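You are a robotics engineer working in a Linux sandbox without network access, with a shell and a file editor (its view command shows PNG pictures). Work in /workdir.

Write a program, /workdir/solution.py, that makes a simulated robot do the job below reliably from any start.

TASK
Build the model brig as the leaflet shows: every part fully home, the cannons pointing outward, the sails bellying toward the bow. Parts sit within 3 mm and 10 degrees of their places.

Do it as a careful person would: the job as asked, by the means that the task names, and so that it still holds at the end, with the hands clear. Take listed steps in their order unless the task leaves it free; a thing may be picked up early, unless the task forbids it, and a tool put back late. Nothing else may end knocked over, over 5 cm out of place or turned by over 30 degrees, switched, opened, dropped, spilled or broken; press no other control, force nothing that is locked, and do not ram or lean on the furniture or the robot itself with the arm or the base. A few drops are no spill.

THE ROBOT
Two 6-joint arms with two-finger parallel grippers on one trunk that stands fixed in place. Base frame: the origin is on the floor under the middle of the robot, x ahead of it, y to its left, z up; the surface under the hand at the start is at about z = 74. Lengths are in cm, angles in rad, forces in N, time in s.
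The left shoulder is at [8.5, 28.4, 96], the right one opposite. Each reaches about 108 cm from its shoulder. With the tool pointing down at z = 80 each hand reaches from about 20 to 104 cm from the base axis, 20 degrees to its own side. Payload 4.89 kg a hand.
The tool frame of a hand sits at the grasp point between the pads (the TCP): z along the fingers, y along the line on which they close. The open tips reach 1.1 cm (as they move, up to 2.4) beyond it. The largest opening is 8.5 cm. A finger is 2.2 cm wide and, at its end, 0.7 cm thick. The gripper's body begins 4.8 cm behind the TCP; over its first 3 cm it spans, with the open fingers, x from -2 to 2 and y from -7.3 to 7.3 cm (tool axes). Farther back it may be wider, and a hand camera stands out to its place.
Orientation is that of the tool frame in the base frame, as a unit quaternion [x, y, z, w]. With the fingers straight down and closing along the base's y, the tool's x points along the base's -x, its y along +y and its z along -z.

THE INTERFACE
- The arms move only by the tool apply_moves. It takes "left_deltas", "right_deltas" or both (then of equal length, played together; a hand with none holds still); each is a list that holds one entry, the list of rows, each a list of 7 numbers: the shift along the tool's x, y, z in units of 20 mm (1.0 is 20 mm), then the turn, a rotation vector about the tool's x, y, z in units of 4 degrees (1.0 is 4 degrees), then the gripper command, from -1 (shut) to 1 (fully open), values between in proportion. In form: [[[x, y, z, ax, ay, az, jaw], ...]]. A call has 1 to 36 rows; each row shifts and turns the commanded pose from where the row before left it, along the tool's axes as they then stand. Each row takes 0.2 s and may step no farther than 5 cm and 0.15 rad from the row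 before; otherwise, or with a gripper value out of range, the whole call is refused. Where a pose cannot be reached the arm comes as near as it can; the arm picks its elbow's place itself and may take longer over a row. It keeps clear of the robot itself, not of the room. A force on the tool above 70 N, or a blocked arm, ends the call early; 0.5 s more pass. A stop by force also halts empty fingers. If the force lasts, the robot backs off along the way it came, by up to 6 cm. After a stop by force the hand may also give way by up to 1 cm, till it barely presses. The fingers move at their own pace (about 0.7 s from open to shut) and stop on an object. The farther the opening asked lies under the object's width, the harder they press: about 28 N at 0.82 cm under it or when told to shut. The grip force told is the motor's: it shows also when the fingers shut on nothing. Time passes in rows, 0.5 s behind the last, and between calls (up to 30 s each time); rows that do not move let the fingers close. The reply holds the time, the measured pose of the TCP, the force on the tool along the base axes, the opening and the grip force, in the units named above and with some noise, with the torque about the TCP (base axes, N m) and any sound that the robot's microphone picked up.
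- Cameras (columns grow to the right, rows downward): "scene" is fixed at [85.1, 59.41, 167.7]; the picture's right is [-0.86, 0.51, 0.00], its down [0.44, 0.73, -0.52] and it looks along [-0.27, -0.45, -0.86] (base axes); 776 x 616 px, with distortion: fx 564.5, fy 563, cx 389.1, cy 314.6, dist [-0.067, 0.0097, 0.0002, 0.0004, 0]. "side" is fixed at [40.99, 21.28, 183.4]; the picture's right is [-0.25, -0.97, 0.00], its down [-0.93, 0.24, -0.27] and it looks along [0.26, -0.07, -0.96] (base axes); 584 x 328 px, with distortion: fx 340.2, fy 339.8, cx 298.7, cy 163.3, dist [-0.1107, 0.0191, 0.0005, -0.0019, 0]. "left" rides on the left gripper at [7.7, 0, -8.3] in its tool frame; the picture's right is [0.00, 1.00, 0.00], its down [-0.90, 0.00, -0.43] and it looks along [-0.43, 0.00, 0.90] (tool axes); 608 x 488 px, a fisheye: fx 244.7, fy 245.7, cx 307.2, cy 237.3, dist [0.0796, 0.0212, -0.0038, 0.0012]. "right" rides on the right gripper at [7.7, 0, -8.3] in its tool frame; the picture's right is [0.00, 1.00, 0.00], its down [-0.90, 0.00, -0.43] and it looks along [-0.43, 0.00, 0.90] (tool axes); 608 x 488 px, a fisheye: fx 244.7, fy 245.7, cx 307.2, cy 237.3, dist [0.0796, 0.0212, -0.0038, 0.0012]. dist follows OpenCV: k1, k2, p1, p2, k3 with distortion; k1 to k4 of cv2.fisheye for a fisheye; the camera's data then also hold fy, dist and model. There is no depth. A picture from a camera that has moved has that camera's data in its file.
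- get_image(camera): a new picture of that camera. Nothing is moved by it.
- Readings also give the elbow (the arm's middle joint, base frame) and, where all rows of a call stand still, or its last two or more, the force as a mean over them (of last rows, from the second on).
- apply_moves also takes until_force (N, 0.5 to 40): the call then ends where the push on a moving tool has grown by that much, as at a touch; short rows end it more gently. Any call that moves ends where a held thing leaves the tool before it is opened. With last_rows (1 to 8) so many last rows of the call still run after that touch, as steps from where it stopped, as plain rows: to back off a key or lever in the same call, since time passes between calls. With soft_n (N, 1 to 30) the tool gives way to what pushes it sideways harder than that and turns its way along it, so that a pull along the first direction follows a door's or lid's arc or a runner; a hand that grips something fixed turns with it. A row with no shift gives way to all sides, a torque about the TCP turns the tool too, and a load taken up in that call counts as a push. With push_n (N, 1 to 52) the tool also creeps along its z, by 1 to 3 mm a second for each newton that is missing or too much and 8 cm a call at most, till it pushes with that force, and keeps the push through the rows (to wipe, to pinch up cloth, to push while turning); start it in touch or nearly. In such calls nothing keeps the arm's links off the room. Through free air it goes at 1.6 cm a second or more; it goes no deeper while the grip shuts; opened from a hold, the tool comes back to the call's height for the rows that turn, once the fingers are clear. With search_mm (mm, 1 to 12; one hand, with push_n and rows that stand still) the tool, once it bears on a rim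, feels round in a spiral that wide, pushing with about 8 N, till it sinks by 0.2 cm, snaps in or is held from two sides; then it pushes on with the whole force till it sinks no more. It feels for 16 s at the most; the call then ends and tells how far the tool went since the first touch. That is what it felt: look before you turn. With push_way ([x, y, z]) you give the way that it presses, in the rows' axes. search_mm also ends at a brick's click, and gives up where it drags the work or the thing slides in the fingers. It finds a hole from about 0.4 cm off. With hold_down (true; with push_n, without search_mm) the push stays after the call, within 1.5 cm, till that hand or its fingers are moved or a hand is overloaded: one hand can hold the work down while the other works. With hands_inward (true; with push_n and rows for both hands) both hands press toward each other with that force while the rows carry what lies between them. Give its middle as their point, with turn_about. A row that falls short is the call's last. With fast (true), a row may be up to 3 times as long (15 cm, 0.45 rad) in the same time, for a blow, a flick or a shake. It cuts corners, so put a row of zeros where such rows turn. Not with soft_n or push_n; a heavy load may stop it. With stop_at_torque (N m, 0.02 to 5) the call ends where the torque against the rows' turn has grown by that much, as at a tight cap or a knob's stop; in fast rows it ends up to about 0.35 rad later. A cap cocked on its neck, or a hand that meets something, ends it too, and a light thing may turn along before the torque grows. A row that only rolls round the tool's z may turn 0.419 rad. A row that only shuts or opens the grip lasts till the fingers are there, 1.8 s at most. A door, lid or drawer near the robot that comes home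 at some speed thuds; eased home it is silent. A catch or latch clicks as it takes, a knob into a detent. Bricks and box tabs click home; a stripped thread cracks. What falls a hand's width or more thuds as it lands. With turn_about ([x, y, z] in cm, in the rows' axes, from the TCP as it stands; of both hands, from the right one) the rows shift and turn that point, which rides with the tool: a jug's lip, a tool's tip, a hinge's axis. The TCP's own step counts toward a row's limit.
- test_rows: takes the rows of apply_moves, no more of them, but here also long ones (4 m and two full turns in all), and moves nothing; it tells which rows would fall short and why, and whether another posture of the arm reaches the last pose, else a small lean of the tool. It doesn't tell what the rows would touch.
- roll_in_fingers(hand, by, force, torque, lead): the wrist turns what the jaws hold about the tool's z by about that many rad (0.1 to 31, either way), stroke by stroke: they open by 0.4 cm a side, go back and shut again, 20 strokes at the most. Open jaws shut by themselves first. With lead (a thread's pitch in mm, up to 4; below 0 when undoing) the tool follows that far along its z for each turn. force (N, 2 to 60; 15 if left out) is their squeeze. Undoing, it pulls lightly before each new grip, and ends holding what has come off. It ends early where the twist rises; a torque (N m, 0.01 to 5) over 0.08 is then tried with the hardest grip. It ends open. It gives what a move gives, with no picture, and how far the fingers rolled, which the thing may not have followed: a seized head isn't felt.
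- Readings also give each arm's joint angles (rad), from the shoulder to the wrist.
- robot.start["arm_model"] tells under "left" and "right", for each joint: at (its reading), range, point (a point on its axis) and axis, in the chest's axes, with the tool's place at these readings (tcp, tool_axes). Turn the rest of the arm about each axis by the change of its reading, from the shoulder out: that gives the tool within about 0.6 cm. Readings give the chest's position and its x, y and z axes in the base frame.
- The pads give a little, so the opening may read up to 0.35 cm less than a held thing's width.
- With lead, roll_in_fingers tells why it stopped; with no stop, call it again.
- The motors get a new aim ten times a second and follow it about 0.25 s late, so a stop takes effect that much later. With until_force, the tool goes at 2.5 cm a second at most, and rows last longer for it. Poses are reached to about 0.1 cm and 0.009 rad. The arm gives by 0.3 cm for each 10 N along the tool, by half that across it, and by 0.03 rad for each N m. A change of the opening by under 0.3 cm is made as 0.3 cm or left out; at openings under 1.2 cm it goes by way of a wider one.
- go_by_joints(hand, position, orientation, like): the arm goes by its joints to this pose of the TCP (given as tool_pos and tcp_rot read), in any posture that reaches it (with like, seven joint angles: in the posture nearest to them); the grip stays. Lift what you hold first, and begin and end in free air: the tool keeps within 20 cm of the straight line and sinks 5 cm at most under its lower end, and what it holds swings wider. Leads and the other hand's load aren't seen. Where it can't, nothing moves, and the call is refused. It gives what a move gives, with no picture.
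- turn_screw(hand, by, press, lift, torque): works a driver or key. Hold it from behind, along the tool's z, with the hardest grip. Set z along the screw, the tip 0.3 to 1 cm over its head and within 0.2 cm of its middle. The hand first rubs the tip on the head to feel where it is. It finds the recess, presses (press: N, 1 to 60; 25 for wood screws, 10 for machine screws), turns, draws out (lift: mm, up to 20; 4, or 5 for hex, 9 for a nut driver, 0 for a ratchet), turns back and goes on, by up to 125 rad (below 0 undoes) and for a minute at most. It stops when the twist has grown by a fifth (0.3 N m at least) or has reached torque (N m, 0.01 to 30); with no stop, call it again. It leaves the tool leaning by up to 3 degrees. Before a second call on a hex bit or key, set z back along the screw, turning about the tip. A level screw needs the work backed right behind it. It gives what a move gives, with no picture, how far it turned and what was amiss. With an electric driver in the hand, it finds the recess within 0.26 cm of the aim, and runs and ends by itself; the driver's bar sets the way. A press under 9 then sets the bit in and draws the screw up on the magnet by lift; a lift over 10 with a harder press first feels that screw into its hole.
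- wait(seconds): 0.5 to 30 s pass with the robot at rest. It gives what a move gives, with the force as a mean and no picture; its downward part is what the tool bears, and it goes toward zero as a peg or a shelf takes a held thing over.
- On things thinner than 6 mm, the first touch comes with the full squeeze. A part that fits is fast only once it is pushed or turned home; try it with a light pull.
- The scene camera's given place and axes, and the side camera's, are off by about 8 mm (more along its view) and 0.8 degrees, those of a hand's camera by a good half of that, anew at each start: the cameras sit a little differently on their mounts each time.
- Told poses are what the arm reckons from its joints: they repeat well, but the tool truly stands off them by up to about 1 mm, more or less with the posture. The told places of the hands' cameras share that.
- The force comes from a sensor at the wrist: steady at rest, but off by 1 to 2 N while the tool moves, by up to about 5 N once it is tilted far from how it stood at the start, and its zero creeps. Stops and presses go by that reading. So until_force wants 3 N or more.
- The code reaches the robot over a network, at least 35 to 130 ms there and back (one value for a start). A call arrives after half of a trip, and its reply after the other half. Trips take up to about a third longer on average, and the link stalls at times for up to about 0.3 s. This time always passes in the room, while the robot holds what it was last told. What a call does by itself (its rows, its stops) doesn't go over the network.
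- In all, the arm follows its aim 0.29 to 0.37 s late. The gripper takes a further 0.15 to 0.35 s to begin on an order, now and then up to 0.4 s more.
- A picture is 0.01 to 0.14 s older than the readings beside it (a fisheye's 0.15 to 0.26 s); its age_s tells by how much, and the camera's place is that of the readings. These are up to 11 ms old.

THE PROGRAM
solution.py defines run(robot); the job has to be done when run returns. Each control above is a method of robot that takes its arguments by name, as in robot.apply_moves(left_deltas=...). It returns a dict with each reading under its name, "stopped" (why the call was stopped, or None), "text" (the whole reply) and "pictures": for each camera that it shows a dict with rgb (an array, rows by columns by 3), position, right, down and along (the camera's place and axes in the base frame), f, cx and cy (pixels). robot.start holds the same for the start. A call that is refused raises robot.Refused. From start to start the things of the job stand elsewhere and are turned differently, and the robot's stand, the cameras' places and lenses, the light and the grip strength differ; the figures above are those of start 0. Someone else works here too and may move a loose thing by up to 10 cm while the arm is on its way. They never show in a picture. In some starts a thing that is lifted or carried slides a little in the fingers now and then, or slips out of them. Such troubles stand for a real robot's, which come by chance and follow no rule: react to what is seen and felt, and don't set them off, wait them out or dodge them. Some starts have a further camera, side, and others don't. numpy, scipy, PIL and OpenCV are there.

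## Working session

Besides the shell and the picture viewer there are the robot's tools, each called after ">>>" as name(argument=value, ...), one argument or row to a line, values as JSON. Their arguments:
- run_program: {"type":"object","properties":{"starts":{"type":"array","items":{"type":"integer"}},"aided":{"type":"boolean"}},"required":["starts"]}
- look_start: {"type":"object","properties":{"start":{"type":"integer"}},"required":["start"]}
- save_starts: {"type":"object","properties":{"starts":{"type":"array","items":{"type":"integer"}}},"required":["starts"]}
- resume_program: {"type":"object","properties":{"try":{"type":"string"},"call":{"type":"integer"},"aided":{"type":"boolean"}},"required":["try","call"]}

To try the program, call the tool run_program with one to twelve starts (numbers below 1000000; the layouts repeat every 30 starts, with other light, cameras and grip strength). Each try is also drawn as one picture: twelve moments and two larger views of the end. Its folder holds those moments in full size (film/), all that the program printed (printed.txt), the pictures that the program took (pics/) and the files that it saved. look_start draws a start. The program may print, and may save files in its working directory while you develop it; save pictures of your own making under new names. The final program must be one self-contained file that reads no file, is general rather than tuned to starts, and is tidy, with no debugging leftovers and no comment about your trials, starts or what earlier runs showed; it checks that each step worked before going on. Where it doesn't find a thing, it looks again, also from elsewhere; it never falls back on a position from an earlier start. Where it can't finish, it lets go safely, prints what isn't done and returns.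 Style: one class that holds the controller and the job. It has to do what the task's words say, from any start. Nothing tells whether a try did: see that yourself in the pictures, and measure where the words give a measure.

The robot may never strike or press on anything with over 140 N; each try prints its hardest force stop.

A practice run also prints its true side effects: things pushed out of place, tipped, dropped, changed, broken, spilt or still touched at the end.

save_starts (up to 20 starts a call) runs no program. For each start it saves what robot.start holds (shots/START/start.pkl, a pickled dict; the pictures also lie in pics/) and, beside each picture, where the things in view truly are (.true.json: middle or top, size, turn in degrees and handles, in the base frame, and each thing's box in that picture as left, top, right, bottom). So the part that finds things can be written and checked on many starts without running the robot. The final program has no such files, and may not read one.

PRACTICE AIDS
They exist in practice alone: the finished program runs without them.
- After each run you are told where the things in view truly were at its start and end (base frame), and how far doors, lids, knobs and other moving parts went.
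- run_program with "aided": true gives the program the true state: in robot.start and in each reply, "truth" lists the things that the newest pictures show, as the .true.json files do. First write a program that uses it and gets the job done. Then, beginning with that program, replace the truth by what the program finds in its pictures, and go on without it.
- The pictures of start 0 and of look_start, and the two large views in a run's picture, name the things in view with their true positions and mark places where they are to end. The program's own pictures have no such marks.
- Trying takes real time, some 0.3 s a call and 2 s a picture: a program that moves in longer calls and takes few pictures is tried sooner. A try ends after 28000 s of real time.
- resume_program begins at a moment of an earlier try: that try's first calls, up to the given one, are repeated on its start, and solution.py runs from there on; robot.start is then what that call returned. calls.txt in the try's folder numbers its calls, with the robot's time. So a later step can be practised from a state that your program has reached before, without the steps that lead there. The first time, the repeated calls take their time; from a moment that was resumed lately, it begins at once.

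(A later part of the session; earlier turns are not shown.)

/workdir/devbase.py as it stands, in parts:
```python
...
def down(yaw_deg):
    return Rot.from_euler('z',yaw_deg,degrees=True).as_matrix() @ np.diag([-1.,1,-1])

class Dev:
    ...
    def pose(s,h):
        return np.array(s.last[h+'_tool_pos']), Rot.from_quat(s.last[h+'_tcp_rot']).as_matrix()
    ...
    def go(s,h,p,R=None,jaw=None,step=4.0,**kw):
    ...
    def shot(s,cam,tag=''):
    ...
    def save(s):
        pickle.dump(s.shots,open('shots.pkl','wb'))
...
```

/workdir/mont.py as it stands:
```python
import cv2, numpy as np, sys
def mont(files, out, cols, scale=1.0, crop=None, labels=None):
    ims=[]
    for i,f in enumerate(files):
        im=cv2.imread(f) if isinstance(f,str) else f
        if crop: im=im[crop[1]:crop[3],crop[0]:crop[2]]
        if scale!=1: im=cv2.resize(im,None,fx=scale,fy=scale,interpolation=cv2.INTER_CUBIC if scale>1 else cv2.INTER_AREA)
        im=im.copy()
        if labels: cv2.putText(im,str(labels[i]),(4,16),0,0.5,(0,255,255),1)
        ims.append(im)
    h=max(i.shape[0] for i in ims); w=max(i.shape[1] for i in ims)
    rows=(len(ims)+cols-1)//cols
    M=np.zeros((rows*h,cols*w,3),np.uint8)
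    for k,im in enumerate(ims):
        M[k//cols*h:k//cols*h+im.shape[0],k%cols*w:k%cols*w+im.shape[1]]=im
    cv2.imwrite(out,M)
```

View /workdir/v/m1.png

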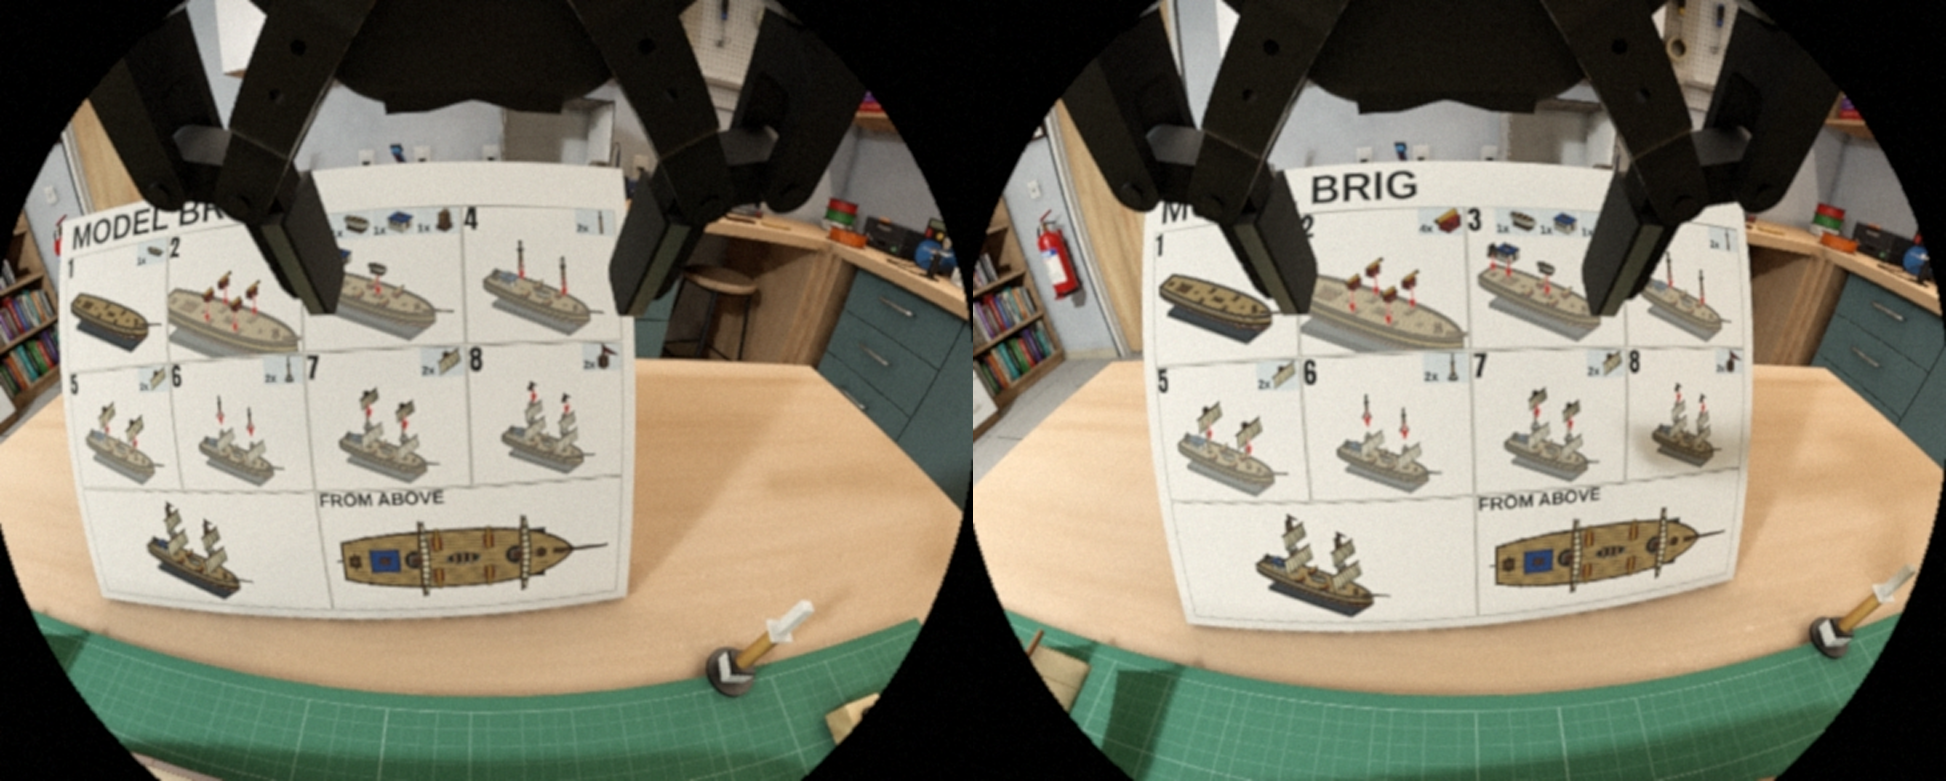

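View /workdir/v/m2.png

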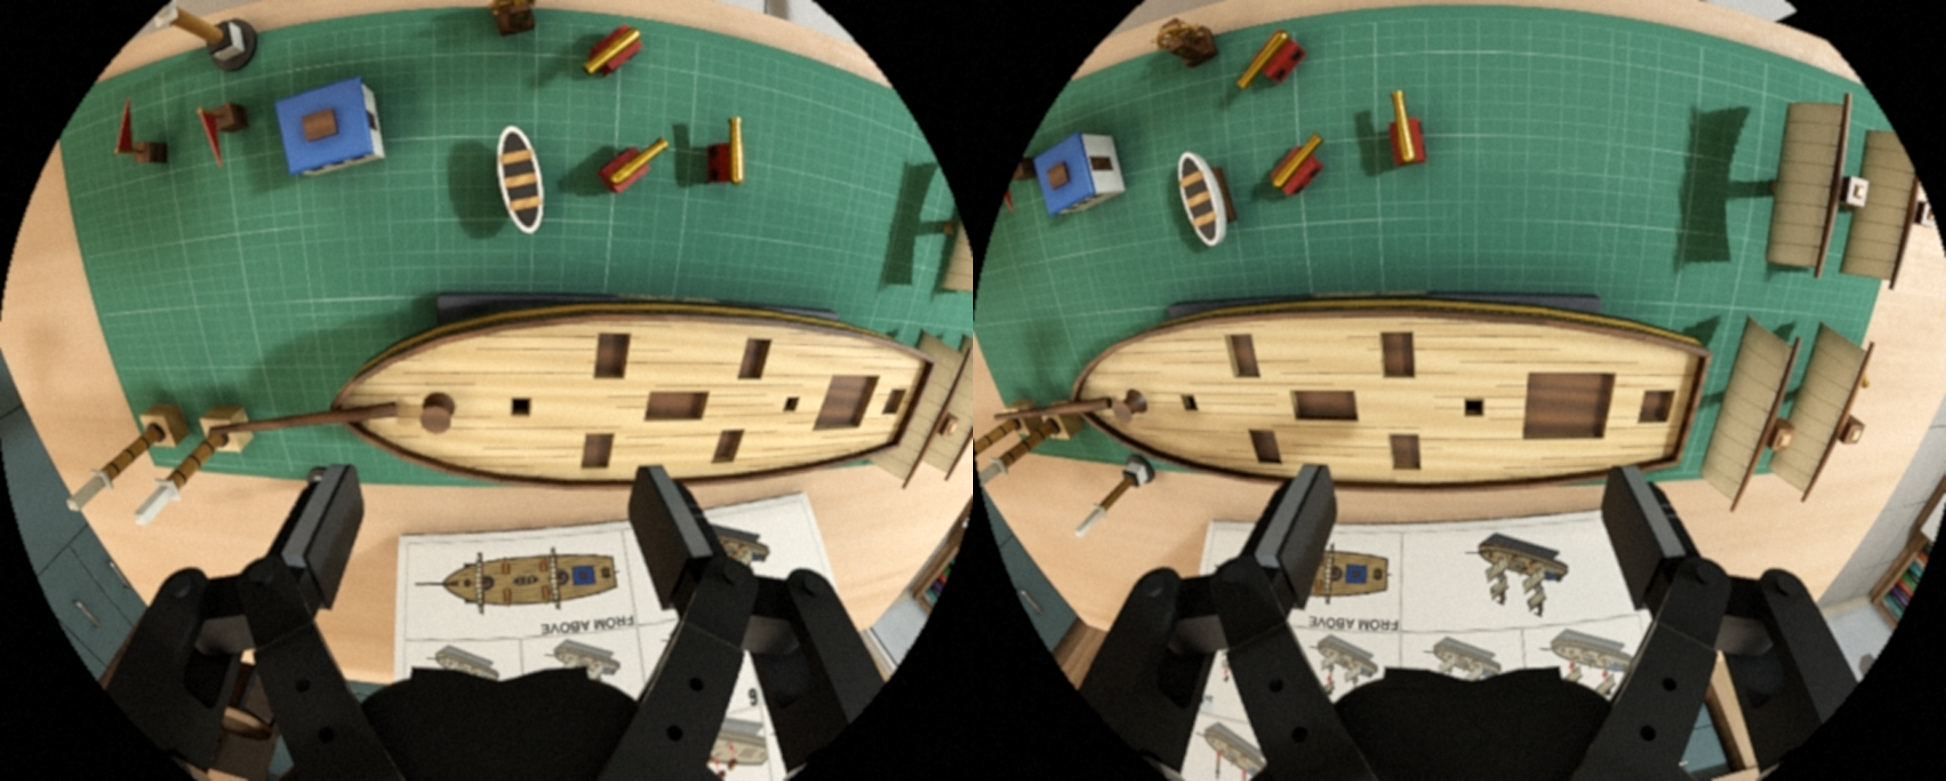

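```bash
cd /workdir; cat > cam.py <<'E'
import numpy as np, cv2, pickle
from scipy.spatial.transform import Rotation as Rot
class Cam:
    def __init__(s,pic,corr=None):
        s.pic=pic; s.rgb=pic['rgb']
        s.p0=np.array(pic['position'],float)
        s.R0=Rot.from_matrix(np.c_[pic['right'],pic['down'],pic['along']]).as_matrix()
        s.f=np.array([pic['f'],pic['fy']]); s.c=np.array([pic['cx'],pic['cy']]); s.k=np.array(pic['dist']); s.fish=pic['model']=='fisheye'
        s.set(np.zeros(6) if corr is None else corr)
    def set(s,corr):
        s.p=s.p0+s.R0@corr[:3]; s.R=s.R0@Rot.from_rotvec(corr[3:6]).as_matrix()
    def proj(s,P):
        q=(np.asarray(P,float)-s.p)@s.R
        if s.fish:
            r=np.hypot(q[...,0],q[...,1])+1e-12; t=np.arctan2(r,q[...,2]); t2=t*t; k=s.k
            d=t*(1+t2*(k[0]+t2*(k[1]+t2*(k[2]+t2*k[3]))))
            return q[...,:2]*(d/r)[...,None]*s.f+s.c
        x,y=q[...,0]/q[...,2],q[...,1]/q[...,2]; r2=x*x+y*y; k=s.k
        g=1+r2*(k[0]+r2*(k[1]+r2*k[4]))
        return np.stack([x*g+2*k[2]*x*y+k[3]*(r2+2*x*x),y*g+k[2]*(r2+2*y*y)+2*k[3]*x*y],-1)*s.f+s.c
    def ray(s,uv):
        m=(np.asarray(uv,float)-s.c)/s.f
        if s.fish:
            d=np.hypot(m[...,0],m[...,1])+1e-12; t=d.copy(); k=s.k
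            for _ in range(12):
                t2=t*t; t=t-(t*(1+t2*(k[0]+t2*(k[1]+t2*(k[2]+t2*k[3]))))-d)/(1+t2*(3*k[0]+t2*(5*k[1]+t2*(7*k[2]+t2*9*k[3]))))
            v=np.concatenate([m*(np.sin(t)/d)[...,None],np.cos(t)[...,None]],-1)
        else:
            u=cv2.undistortPoints(m.reshape(-1,1,2),np.eye(3),s.k).reshape(m.shape)
            v=np.concatenate([u,np.ones(u.shape[:-1]+(1,))],-1); v/=np.linalg.norm(v,axis=-1,keepdims=True)
        return v@s.R.T
    def onz(s,uv,z):
        r=s.ray(uv); return s.p+r*((z-s.p[2])/r[...,2])[...,None]
    def sample(s,P,interp=cv2.INTER_CUBIC):
        uv=s.proj(P).astype(np.float32); return cv2.remap(s.rgb,uv[...,0],uv[...,1],interp)
def tri(cams,uvs):
    A=np.zeros((3,3));b=np.zeros(3)
    for c,uv in zip(cams,uvs):
        r=c.ray(uv);M=np.eye(3)-np.outer(r,r);A+=M;b+=M@c.p
    return np.linalg.solve(A,b)
def load(run): return pickle.load(open(f'/workdir/runs/{run}/shots.pkl','rb'))
def wr(name,rgb): cv2.imwrite(f'/workdir/v/{name}.png',np.ascontiguousarray(rgb[...,::-1]))
E
python3 - <<'E'
from cam import *
S=load('004_start0')
a,b=Cam(S[2]),Cam(S[3])
def f(x,y,off=0): return np.array([607-(x-off)/1.6,487-y/1.6])
for n,p,q in [('bl',(103,597),(1190,623)),('br',(627,596),(1733,578)),('tr',(620,168),(1742,203)),('above',(320,500),(1480,504))]:
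    print(n,tri([a,b],[f(*p),f(*q,973)]))
E
```

```text
bl [85.18521954 33.29215712 74.82058556]
br [88.75590306 -8.7077628  74.55006206]
tr [102.48038567  -6.85699076 100.37331272]
above [91.35618576 12.43789947 82.50986248]
```

```bash
cd /workdir; cat devbase.py > solution.py; cat >> solution.py <<'E'
def run(robot):
    d=Dev(robot)
    bl=np.array([85.2,33.3,74.7]); u=np.array([3.57,-42,0]);u/=np.linalg.norm(u); v=np.array([13.72,1.3,25.8]);v/=np.linalg.norm(v)
    n=np.cross(u,v); 
    if n[0]>0:n=-n
    def view(h,a,b,el,gap=1.5):
        # tool z pitched el below horizontal, tips gap from the sheet, camera facing (a,b)
        fw=np.array([-n[0],-n[1],0]);fw/=np.linalg.norm(fw)
        e=np.radians(el); z=fw*np.cos(e)-np.array([0,0,1])*np.sin(e); y=-u; x=np.cross(y,z); R=np.c_[x,y,z]
        tip=R@np.array([-6.6,0,9.5]); dist=-(tip@n)+gap
        c=bl+a*u+b*v+n*dist+v*(-0.0)
        c[2]=max(c[2],82.5)
        p=c-R@np.array([7.7,0,-8.3])
        d.go(h,p+n*4,R); d.go(h,p,R); d.shot(h); d.go(h,p+n*4,R)
    d.go('left',[45,50,112],down(0))
    d.go('right',[70,0,105],down(0))
    view('right',26,20,20)
    view('right',37,13,20)
    view('right',37,12,10)
    view('right',27,21,5)
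    view('right',33,4.5,25)
    view('right',28,4.5,22)
    d.go('right',[60,-30,110],down(0))
    d.go('left',[70,25,105],down(0))
    view('left',11,5,25)
    view('left',9,6,18)
    view('left',24,20,10)
    d.save()
E
```

```text
(no output)
```

>>> run_program(
  starts=[0],
)

```text
start 0: the program ran to its end; ended at 50 s after 40 calls; force stops 0; side effects: none; picture: runs/005_start0/film.png
truly, at the start (base frame, cm): ship cannon middle [70.0, 51.7, 76.1], turned 135.0 degrees; ship cannon middle [51.2, 6.3, 76.1], turned 43.0 degrees; ship cannon middle [57.2, 8.3, 76.1], turned -139.0 degrees; ship cannon middle [55.7, 14.4, 76.1], turned -81.0 degrees; deck house middle [55.4, -9.2, 76.7], turned 99.0 degrees; ship boat middle [58.7, 1.5, 76.0], turned 12.0 degrees; ship helm middle [48.9, 1.1, 76.8], turned 16.0 degrees; thick mast middle [76.0, -22.0, 80.9], turned -90.0 degrees; wide sail middle [73.0, 46.2, 78.9], turned -90.0 degrees; topmast middle [81.9, -14.5, 79.5], turned 167.0 degrees; narrow sail middle [57.0, 46.2, 79.1], turned -90.0 degrees; pennant middle [54.8, -16.3, 76.8], turned 10.0 degrees; thick mast middle [76.0, -29.0, 80.9], turned -90.0 degrees; wide sail middle [73.0, 38.7, 78.9], turned -90.0 degrees; topmast middle [48.6, -16.5, 79.5], turned 10.0 degrees; narrow sail middle [57.0, 38.7, 79.1], turned -90.0 degrees
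truly, at the end (base frame, cm): ship cannon middle [70.0, 51.7, 76.1], turned 135.0 degrees; ship cannon middle [51.2, 6.3, 76.1], turned 43.0 degrees; ship cannon middle [57.2, 8.3, 76.1], turned -139.0 degrees; ship cannon middle [55.7, 14.4, 76.1], turned -81.0 degrees; deck house middle [55.4, -9.2, 76.7], turned 99.0 degrees; ship boat middle [58.7, 1.5, 76.0], turned 12.0 degrees; ship helm middle [48.9, 1.1, 76.8], turned 16.0 degrees; thick mast middle [76.0, -22.0, 80.9], turned -90.0 degrees; wide sail middle [73.0, 46.2, 78.9], turned -90.0 degrees; topmast middle [81.9, -14.5, 79.5], turned 167.0 degrees; narrow sail middle [57.0, 46.2, 79.1], turned -90.0 degrees; pennant middle [54.8, -16.3, 76.8], turned 10.0 degrees; thick mast middle [76.0, -29.0, 80.9], turned -90.0 degrees; wide sail middle [73.0, 38.7, 78.9], turned -90.0 degrees; topmast middle [48.6, -16.5, 79.5], turned 10.0 degrees; narrow sail middle [57.0, 38.7, 79.1], turned -90.0 degrees
forearm on something outside); the commanded pose is now the measured one clk 24.9 real 2.2 []
shot 4 right  real 2.0
go right [87.99  0.44 89.03] err [ 0.06 -0.12 -0.04] [-0.0008 -0.0027  0.0023] F [5.1, 0.3, 0.5] w 8.53 stop None clk 26.0 real 2.0 []
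go right [87.71  5.43 89.41] err [ 0.3  -3.72  1.31] [0.0012 0.0253 0.0085] F [6.1, 1.0, 0.7] w 8.53 stop stopped in row 2 (right hand): the arm was blocked; the commanded pose is now the measured one clk 27.5 real 3.2 []
go right [91.22  5.73 87.53] err [-2.68 -3.63  3.44] [0.0025 0.0209 0.0068] F [5.6, -0.1, 0.8] w 8.53 stop stopped in row 2 (right hand): the arm was blocked (forearm on something outside); the commanded pose is now the measured one clk 28.5 real 2.2 []
shot 5 right  real 1.5
go right [87.71  5.43 89.41] err [ 0.78 -2.88  1.55] [0.006  0.0166 0.009 ] F [5.6, 0.2, 1.2] w 8.53 stop stopped in row 1 (right hand): the arm was blocked; the commanded pose is now the measured one clk 29.7 real 2.1 []
go right [ 60 -30 110] err [-0.06  0.03 -0.06] [ 0.002 -0.002 -0.002] F [0.4, 0.0, -0.7] w 8.53 stop None clk 32.9 real 2.8 []
go left [ 70  25 105] err [0.01 0.01 0.01] [0. 0. 0.] F [0.1, 0.1, 0.3] w 8.53 stop None clk 36.5 real 3.1 []
go left [86.36 22.38 89.47] err [-0.03 -0.01 -0.03] [-0.0027 -0.      0.0012] F [0.0, 1.0, -2.6] w 8.53 stop None clk 40.0 real 2.2 []
go left [89.87 22.68 87.59] err [-0.03 -0.    0.03] [-0.002  -0.0011  0.0041] F [0.1, 1.5, -2.9] w 8.53 stop None clk 41.2 real 1.4 []
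shot 6 left  real 1.2
go left [86.36 22.38 89.47] err [ 0.03 -0.   -0.03] [ 0.0046 -0.0052 -0.0061] F [-0.1, 1.1, -2.8] w 8.53 stop None clk 42.4 real 0.8 []
go left [86.98 24.45 91.2 ] err [-0.02  0.02  0.03] [-0.0022  0.0084  0.0028] F [0.2, 1.4, -2.8] w 8.53 stop None clk 43.4 real 0.7 []
go left [90.49 24.74 89.32] err [ 0.02 -0.03  0.  ] [ 0.0014 -0.0043 -0.0048] F [-0.1, 1.7, -2.8] w 8.53 stop None clk 44.6 real 0.8 []
shot 7 left  real 0.9
go left [86.98 24.45 91.2 ] err [0.03 0.03 0.01] [ 0.0011 -0.0043  0.0024] F [0.6, 1.6, -3.2] w 8.53 stop None clk 45.9 real 0.8 []
go left [ 95.12  10.15 104.36] err [ 0.07 -0.07 -0.03] [-0.0001  0.0127  0.0018] F [0.3, 1.6, -3.3] w 8.53 stop None clk 47.9 real 2.0 []
go left [ 98.64  10.45 102.48] err [ 0.04  0.08 -0.07] [ 0.0017 -0.0044 -0.0026] F [0.2, 1.1, -3.3] w 8.53 stop None clk 49.0 real 0.7 []
shot 8 left  real 1.2
go left [ 95.12  10.15 104.36] err [ 0.03 -0.07  0.06] [-0.0037  0.0025  0.0036] F [0.4, 1.6, -3.3] w 8.53 stop None clk 50.3 real 0.8 []
```

```bash
cd /workdir; python3 -c "
from cam import *
from mont import *
S=load('005_start0')
ims=[cv2.rotate(s['rgb'][...,::-1],cv2.ROTATE_180) for s in S]
mont(ims,'v/m1.png',3,1,labels=range(9))
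"
```

```text
(no output)
```

View /workdir/v/m1.png

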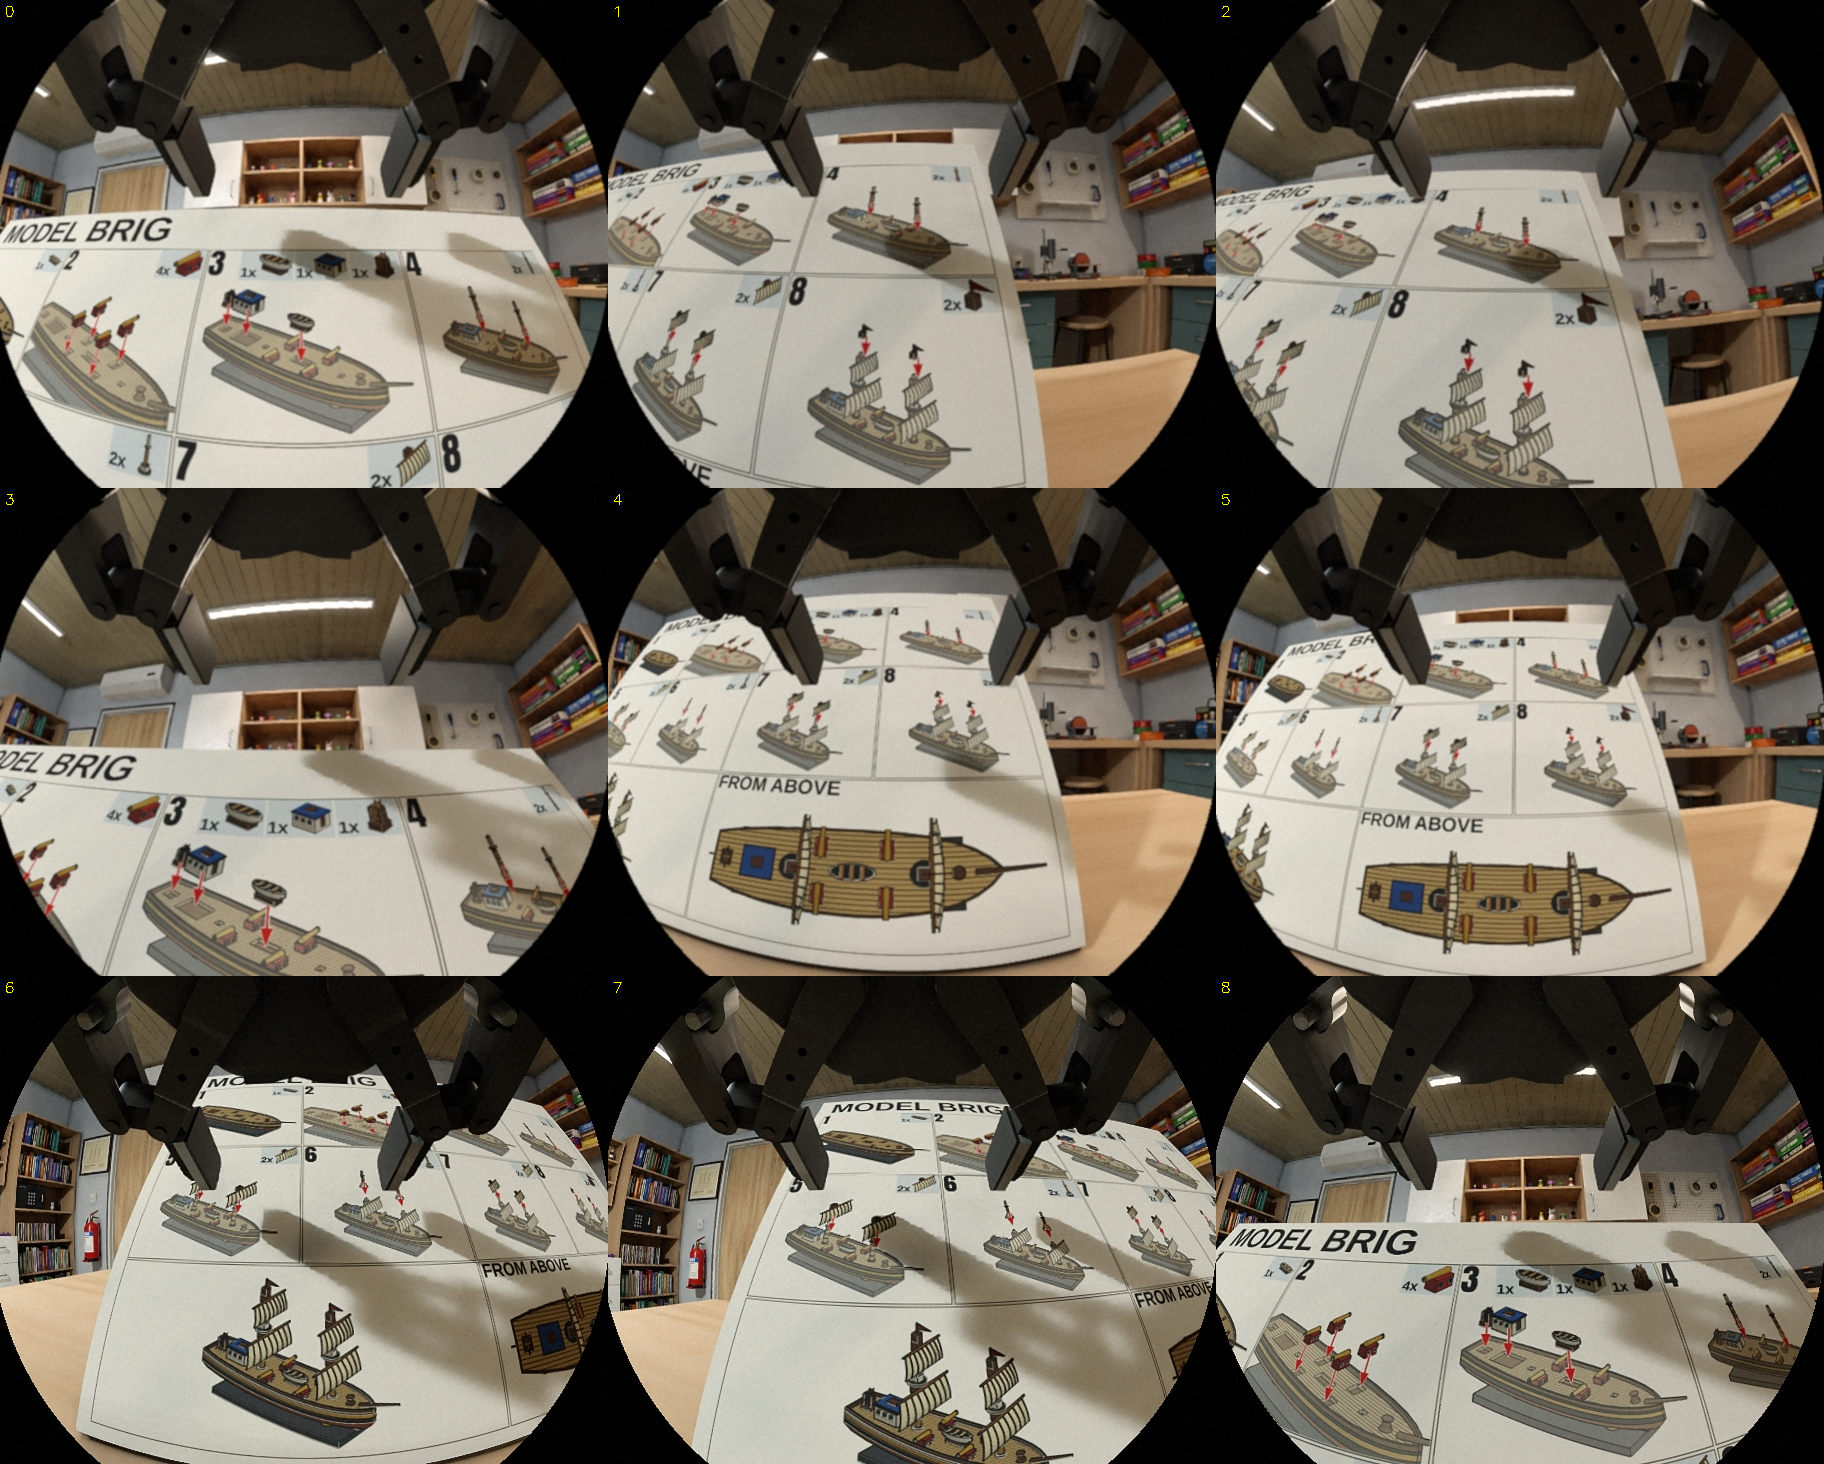

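View /workdir/runs/005_start0/film.png

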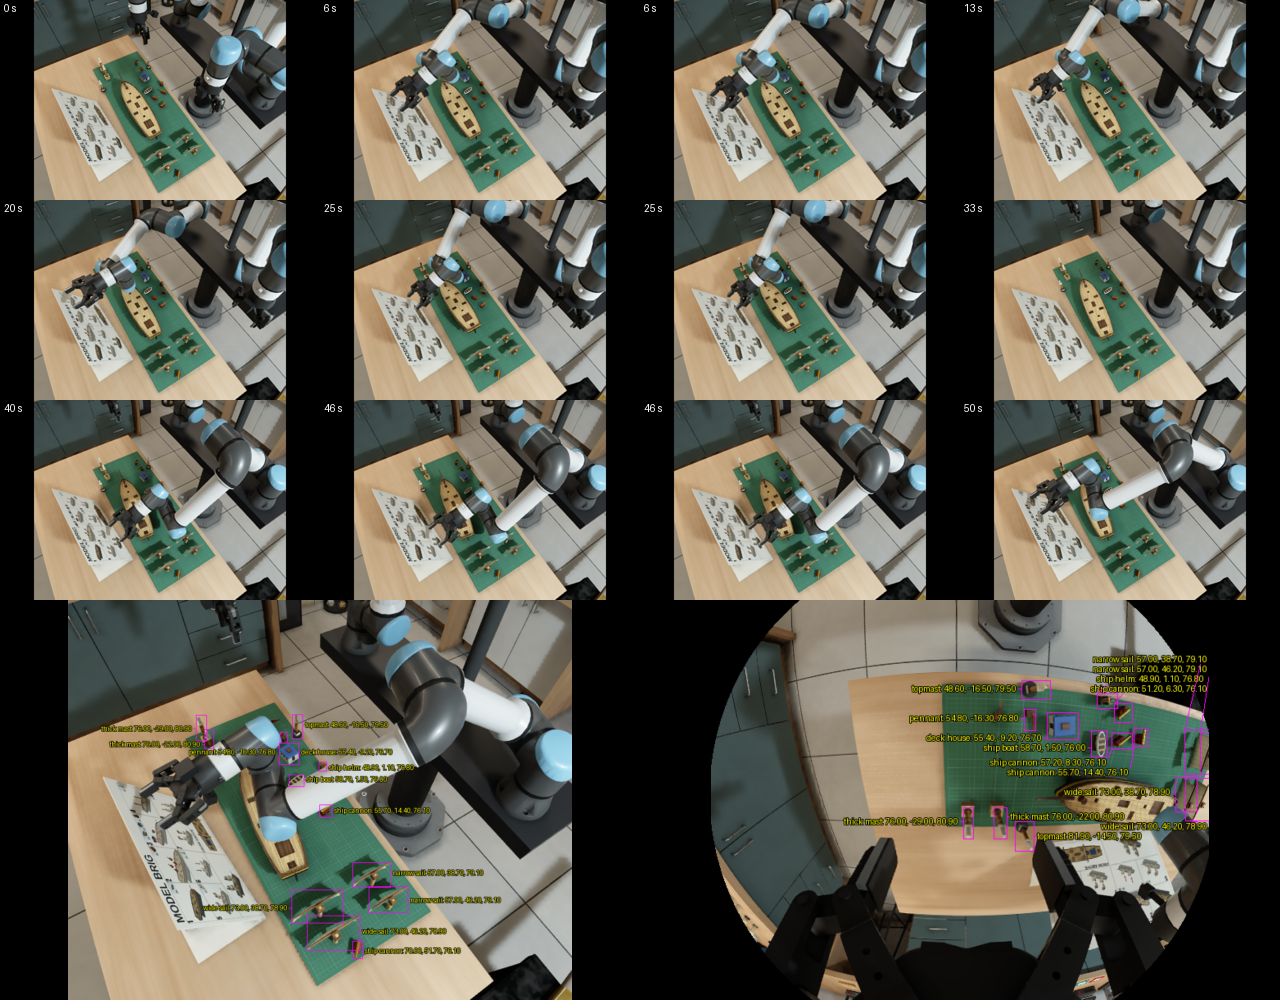

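```bash
cd /workdir; python3 -c "
from cam import *
from mont import *
S=load('005_start0')
ims=[cv2.rotate(s['rgb'][...,::-1],cv2.ROTATE_180) for s in S]
def c(i,x0,y0,x1,y1,s): return cv2.resize(ims[i][y0:y1,x0:x1],None,fx=s,fy=s,interpolation=cv2.INTER_LANCZOS4)
mont([c(6,190,290,410,480,4.2),c(7,220,330,430,488,4.4),c(4,90,310,450,460,2.6),c(3,140,300,420,460,3.3)],'v/m1.png',2,1)
"
```

```text
(no output)
```

View /workdir/v/m1.png

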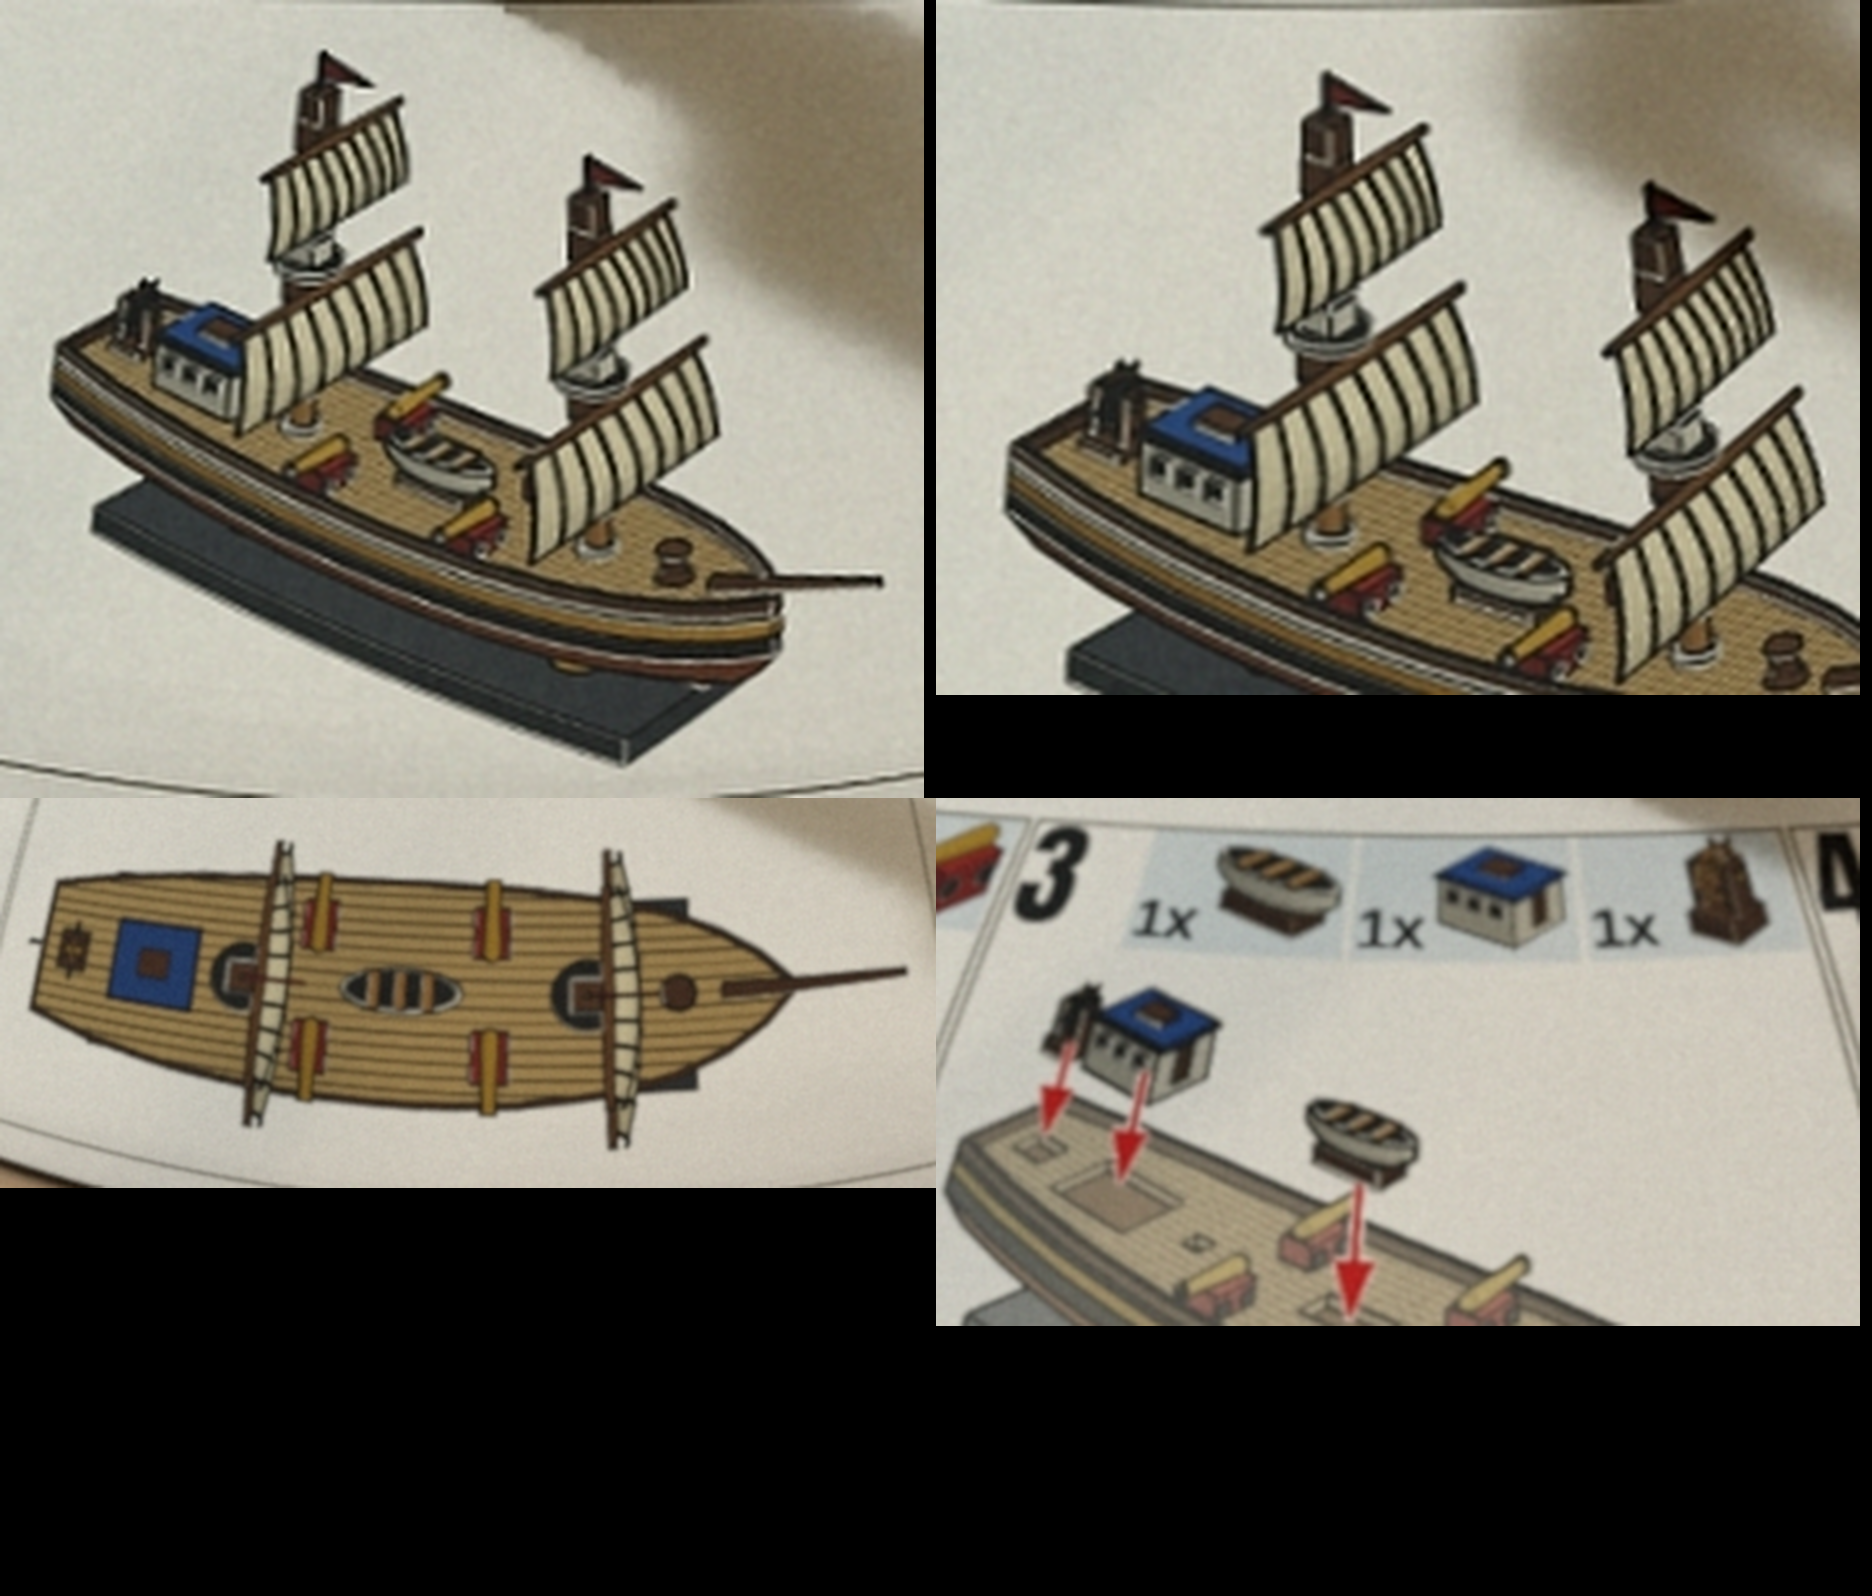

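```bash
cd /workdir; python3 - <<'E'
from cam import *
S=load('004_start0')
a,b=Cam(S[8]),Cam(S[9])
def f(x,y,off=0): return np.array([(x-off)/1.6,y/1.6])
for n,p,q in [('fore',(521,407),(1189,403)),('main',(792,404),(1474,408)),('boat',(647,393),(1295,391)),('bowsprit',(213,432),(997,414)),('stern',(933,360),(1710,352))]:
    print(n,tri([a,b],[f(*p),f(*q,973)]))
E
cat >> devbase.py <<'E'
    def lookat(s,h,target,dist,yaw,tilt,off=0,tag='',via=None):
        """tool yaw; tilt>0 swings the camera lower; target is put 'off' degrees above the picture's middle"""
        R=down(yaw)@Rot.from_euler('y',-tilt,degrees=True).as_matrix()
        a=np.radians(25.5-off); al=R@np.array([-np.sin(a),0,np.cos(a)])
        p=np.array(target)-al*dist-R@np.array([7.7,0,-8.3])
        if via is not None:
            p0,R0=s.pose(h)
            s.go(h,[p0[0],p0[1],max(via,p0[2])]); s.go(h,[p[0],p[1],max(via,p[2])],R)
        s.go(h,p,R); s.hold(h); return s.shot(h,tag)
    def hold(s,h,n=1,jaw=None):
        if jaw is not None: s.jaw[h]=jaw
        s.last=s.r.apply_moves(**{h+'_deltas':[[[0,0,0,0,0,0,s.jaw[h]]]*n]})
E
python3 - <<'E'
import sys; sys.path.insert(0,'/workdir')
from devbase import *
R=down(0)@Rot.from_euler('y',-20,degrees=True).as_matrix(); print(R)
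E
```

```text
fore [70.35805565  1.73002145 82.33395631]
main [70.35642654 18.61330633 82.44858384]
boat [69.76547967  8.76165136 81.85921003]
bowsprit [ 70.26598938 -14.4051326   85.25079412]
stern [67.04809876 31.17936306 82.62427724]
[[-0.93969262  0.          0.34202014]
 [ 0.          1.          0.        ]
 [-0.34202014  0.         -0.93969262]]
```

```bash
cd /workdir; cat devbase.py > solution.py; cat >> solution.py <<'E'
def run(robot):
    d=Dev(robot)
    T=robot.start['truth']
    m=max((t['centre'] for t in T if t['name']=='thick mast'),key=lambda c:c[1])
    H=np.array([m[0]-6,m[1]+34,82.])
    d.go('right',[45,-45,112],down(0))
    for h,other in (('left','right'),('right','left')):
        for yaw,tilt,dy,dist in [(0,-15,0,26),(0,0,8,17),(0,15,-8,17),(60,0,0,18),(120,10,5,18),(90,-15,-6,18),(0,-20,0,17),(-60,10,-5,18),(-120,0,5,18),(-90,15,0,20)]:
            d.lookat(h,H+[0,dy,0],dist,yaw,tilt,off=12,tag='hull')
        d.go(h,[50,45 if h=='left' else -45,112],down(0))
    d.save()
E
```

```text
(no output)
```

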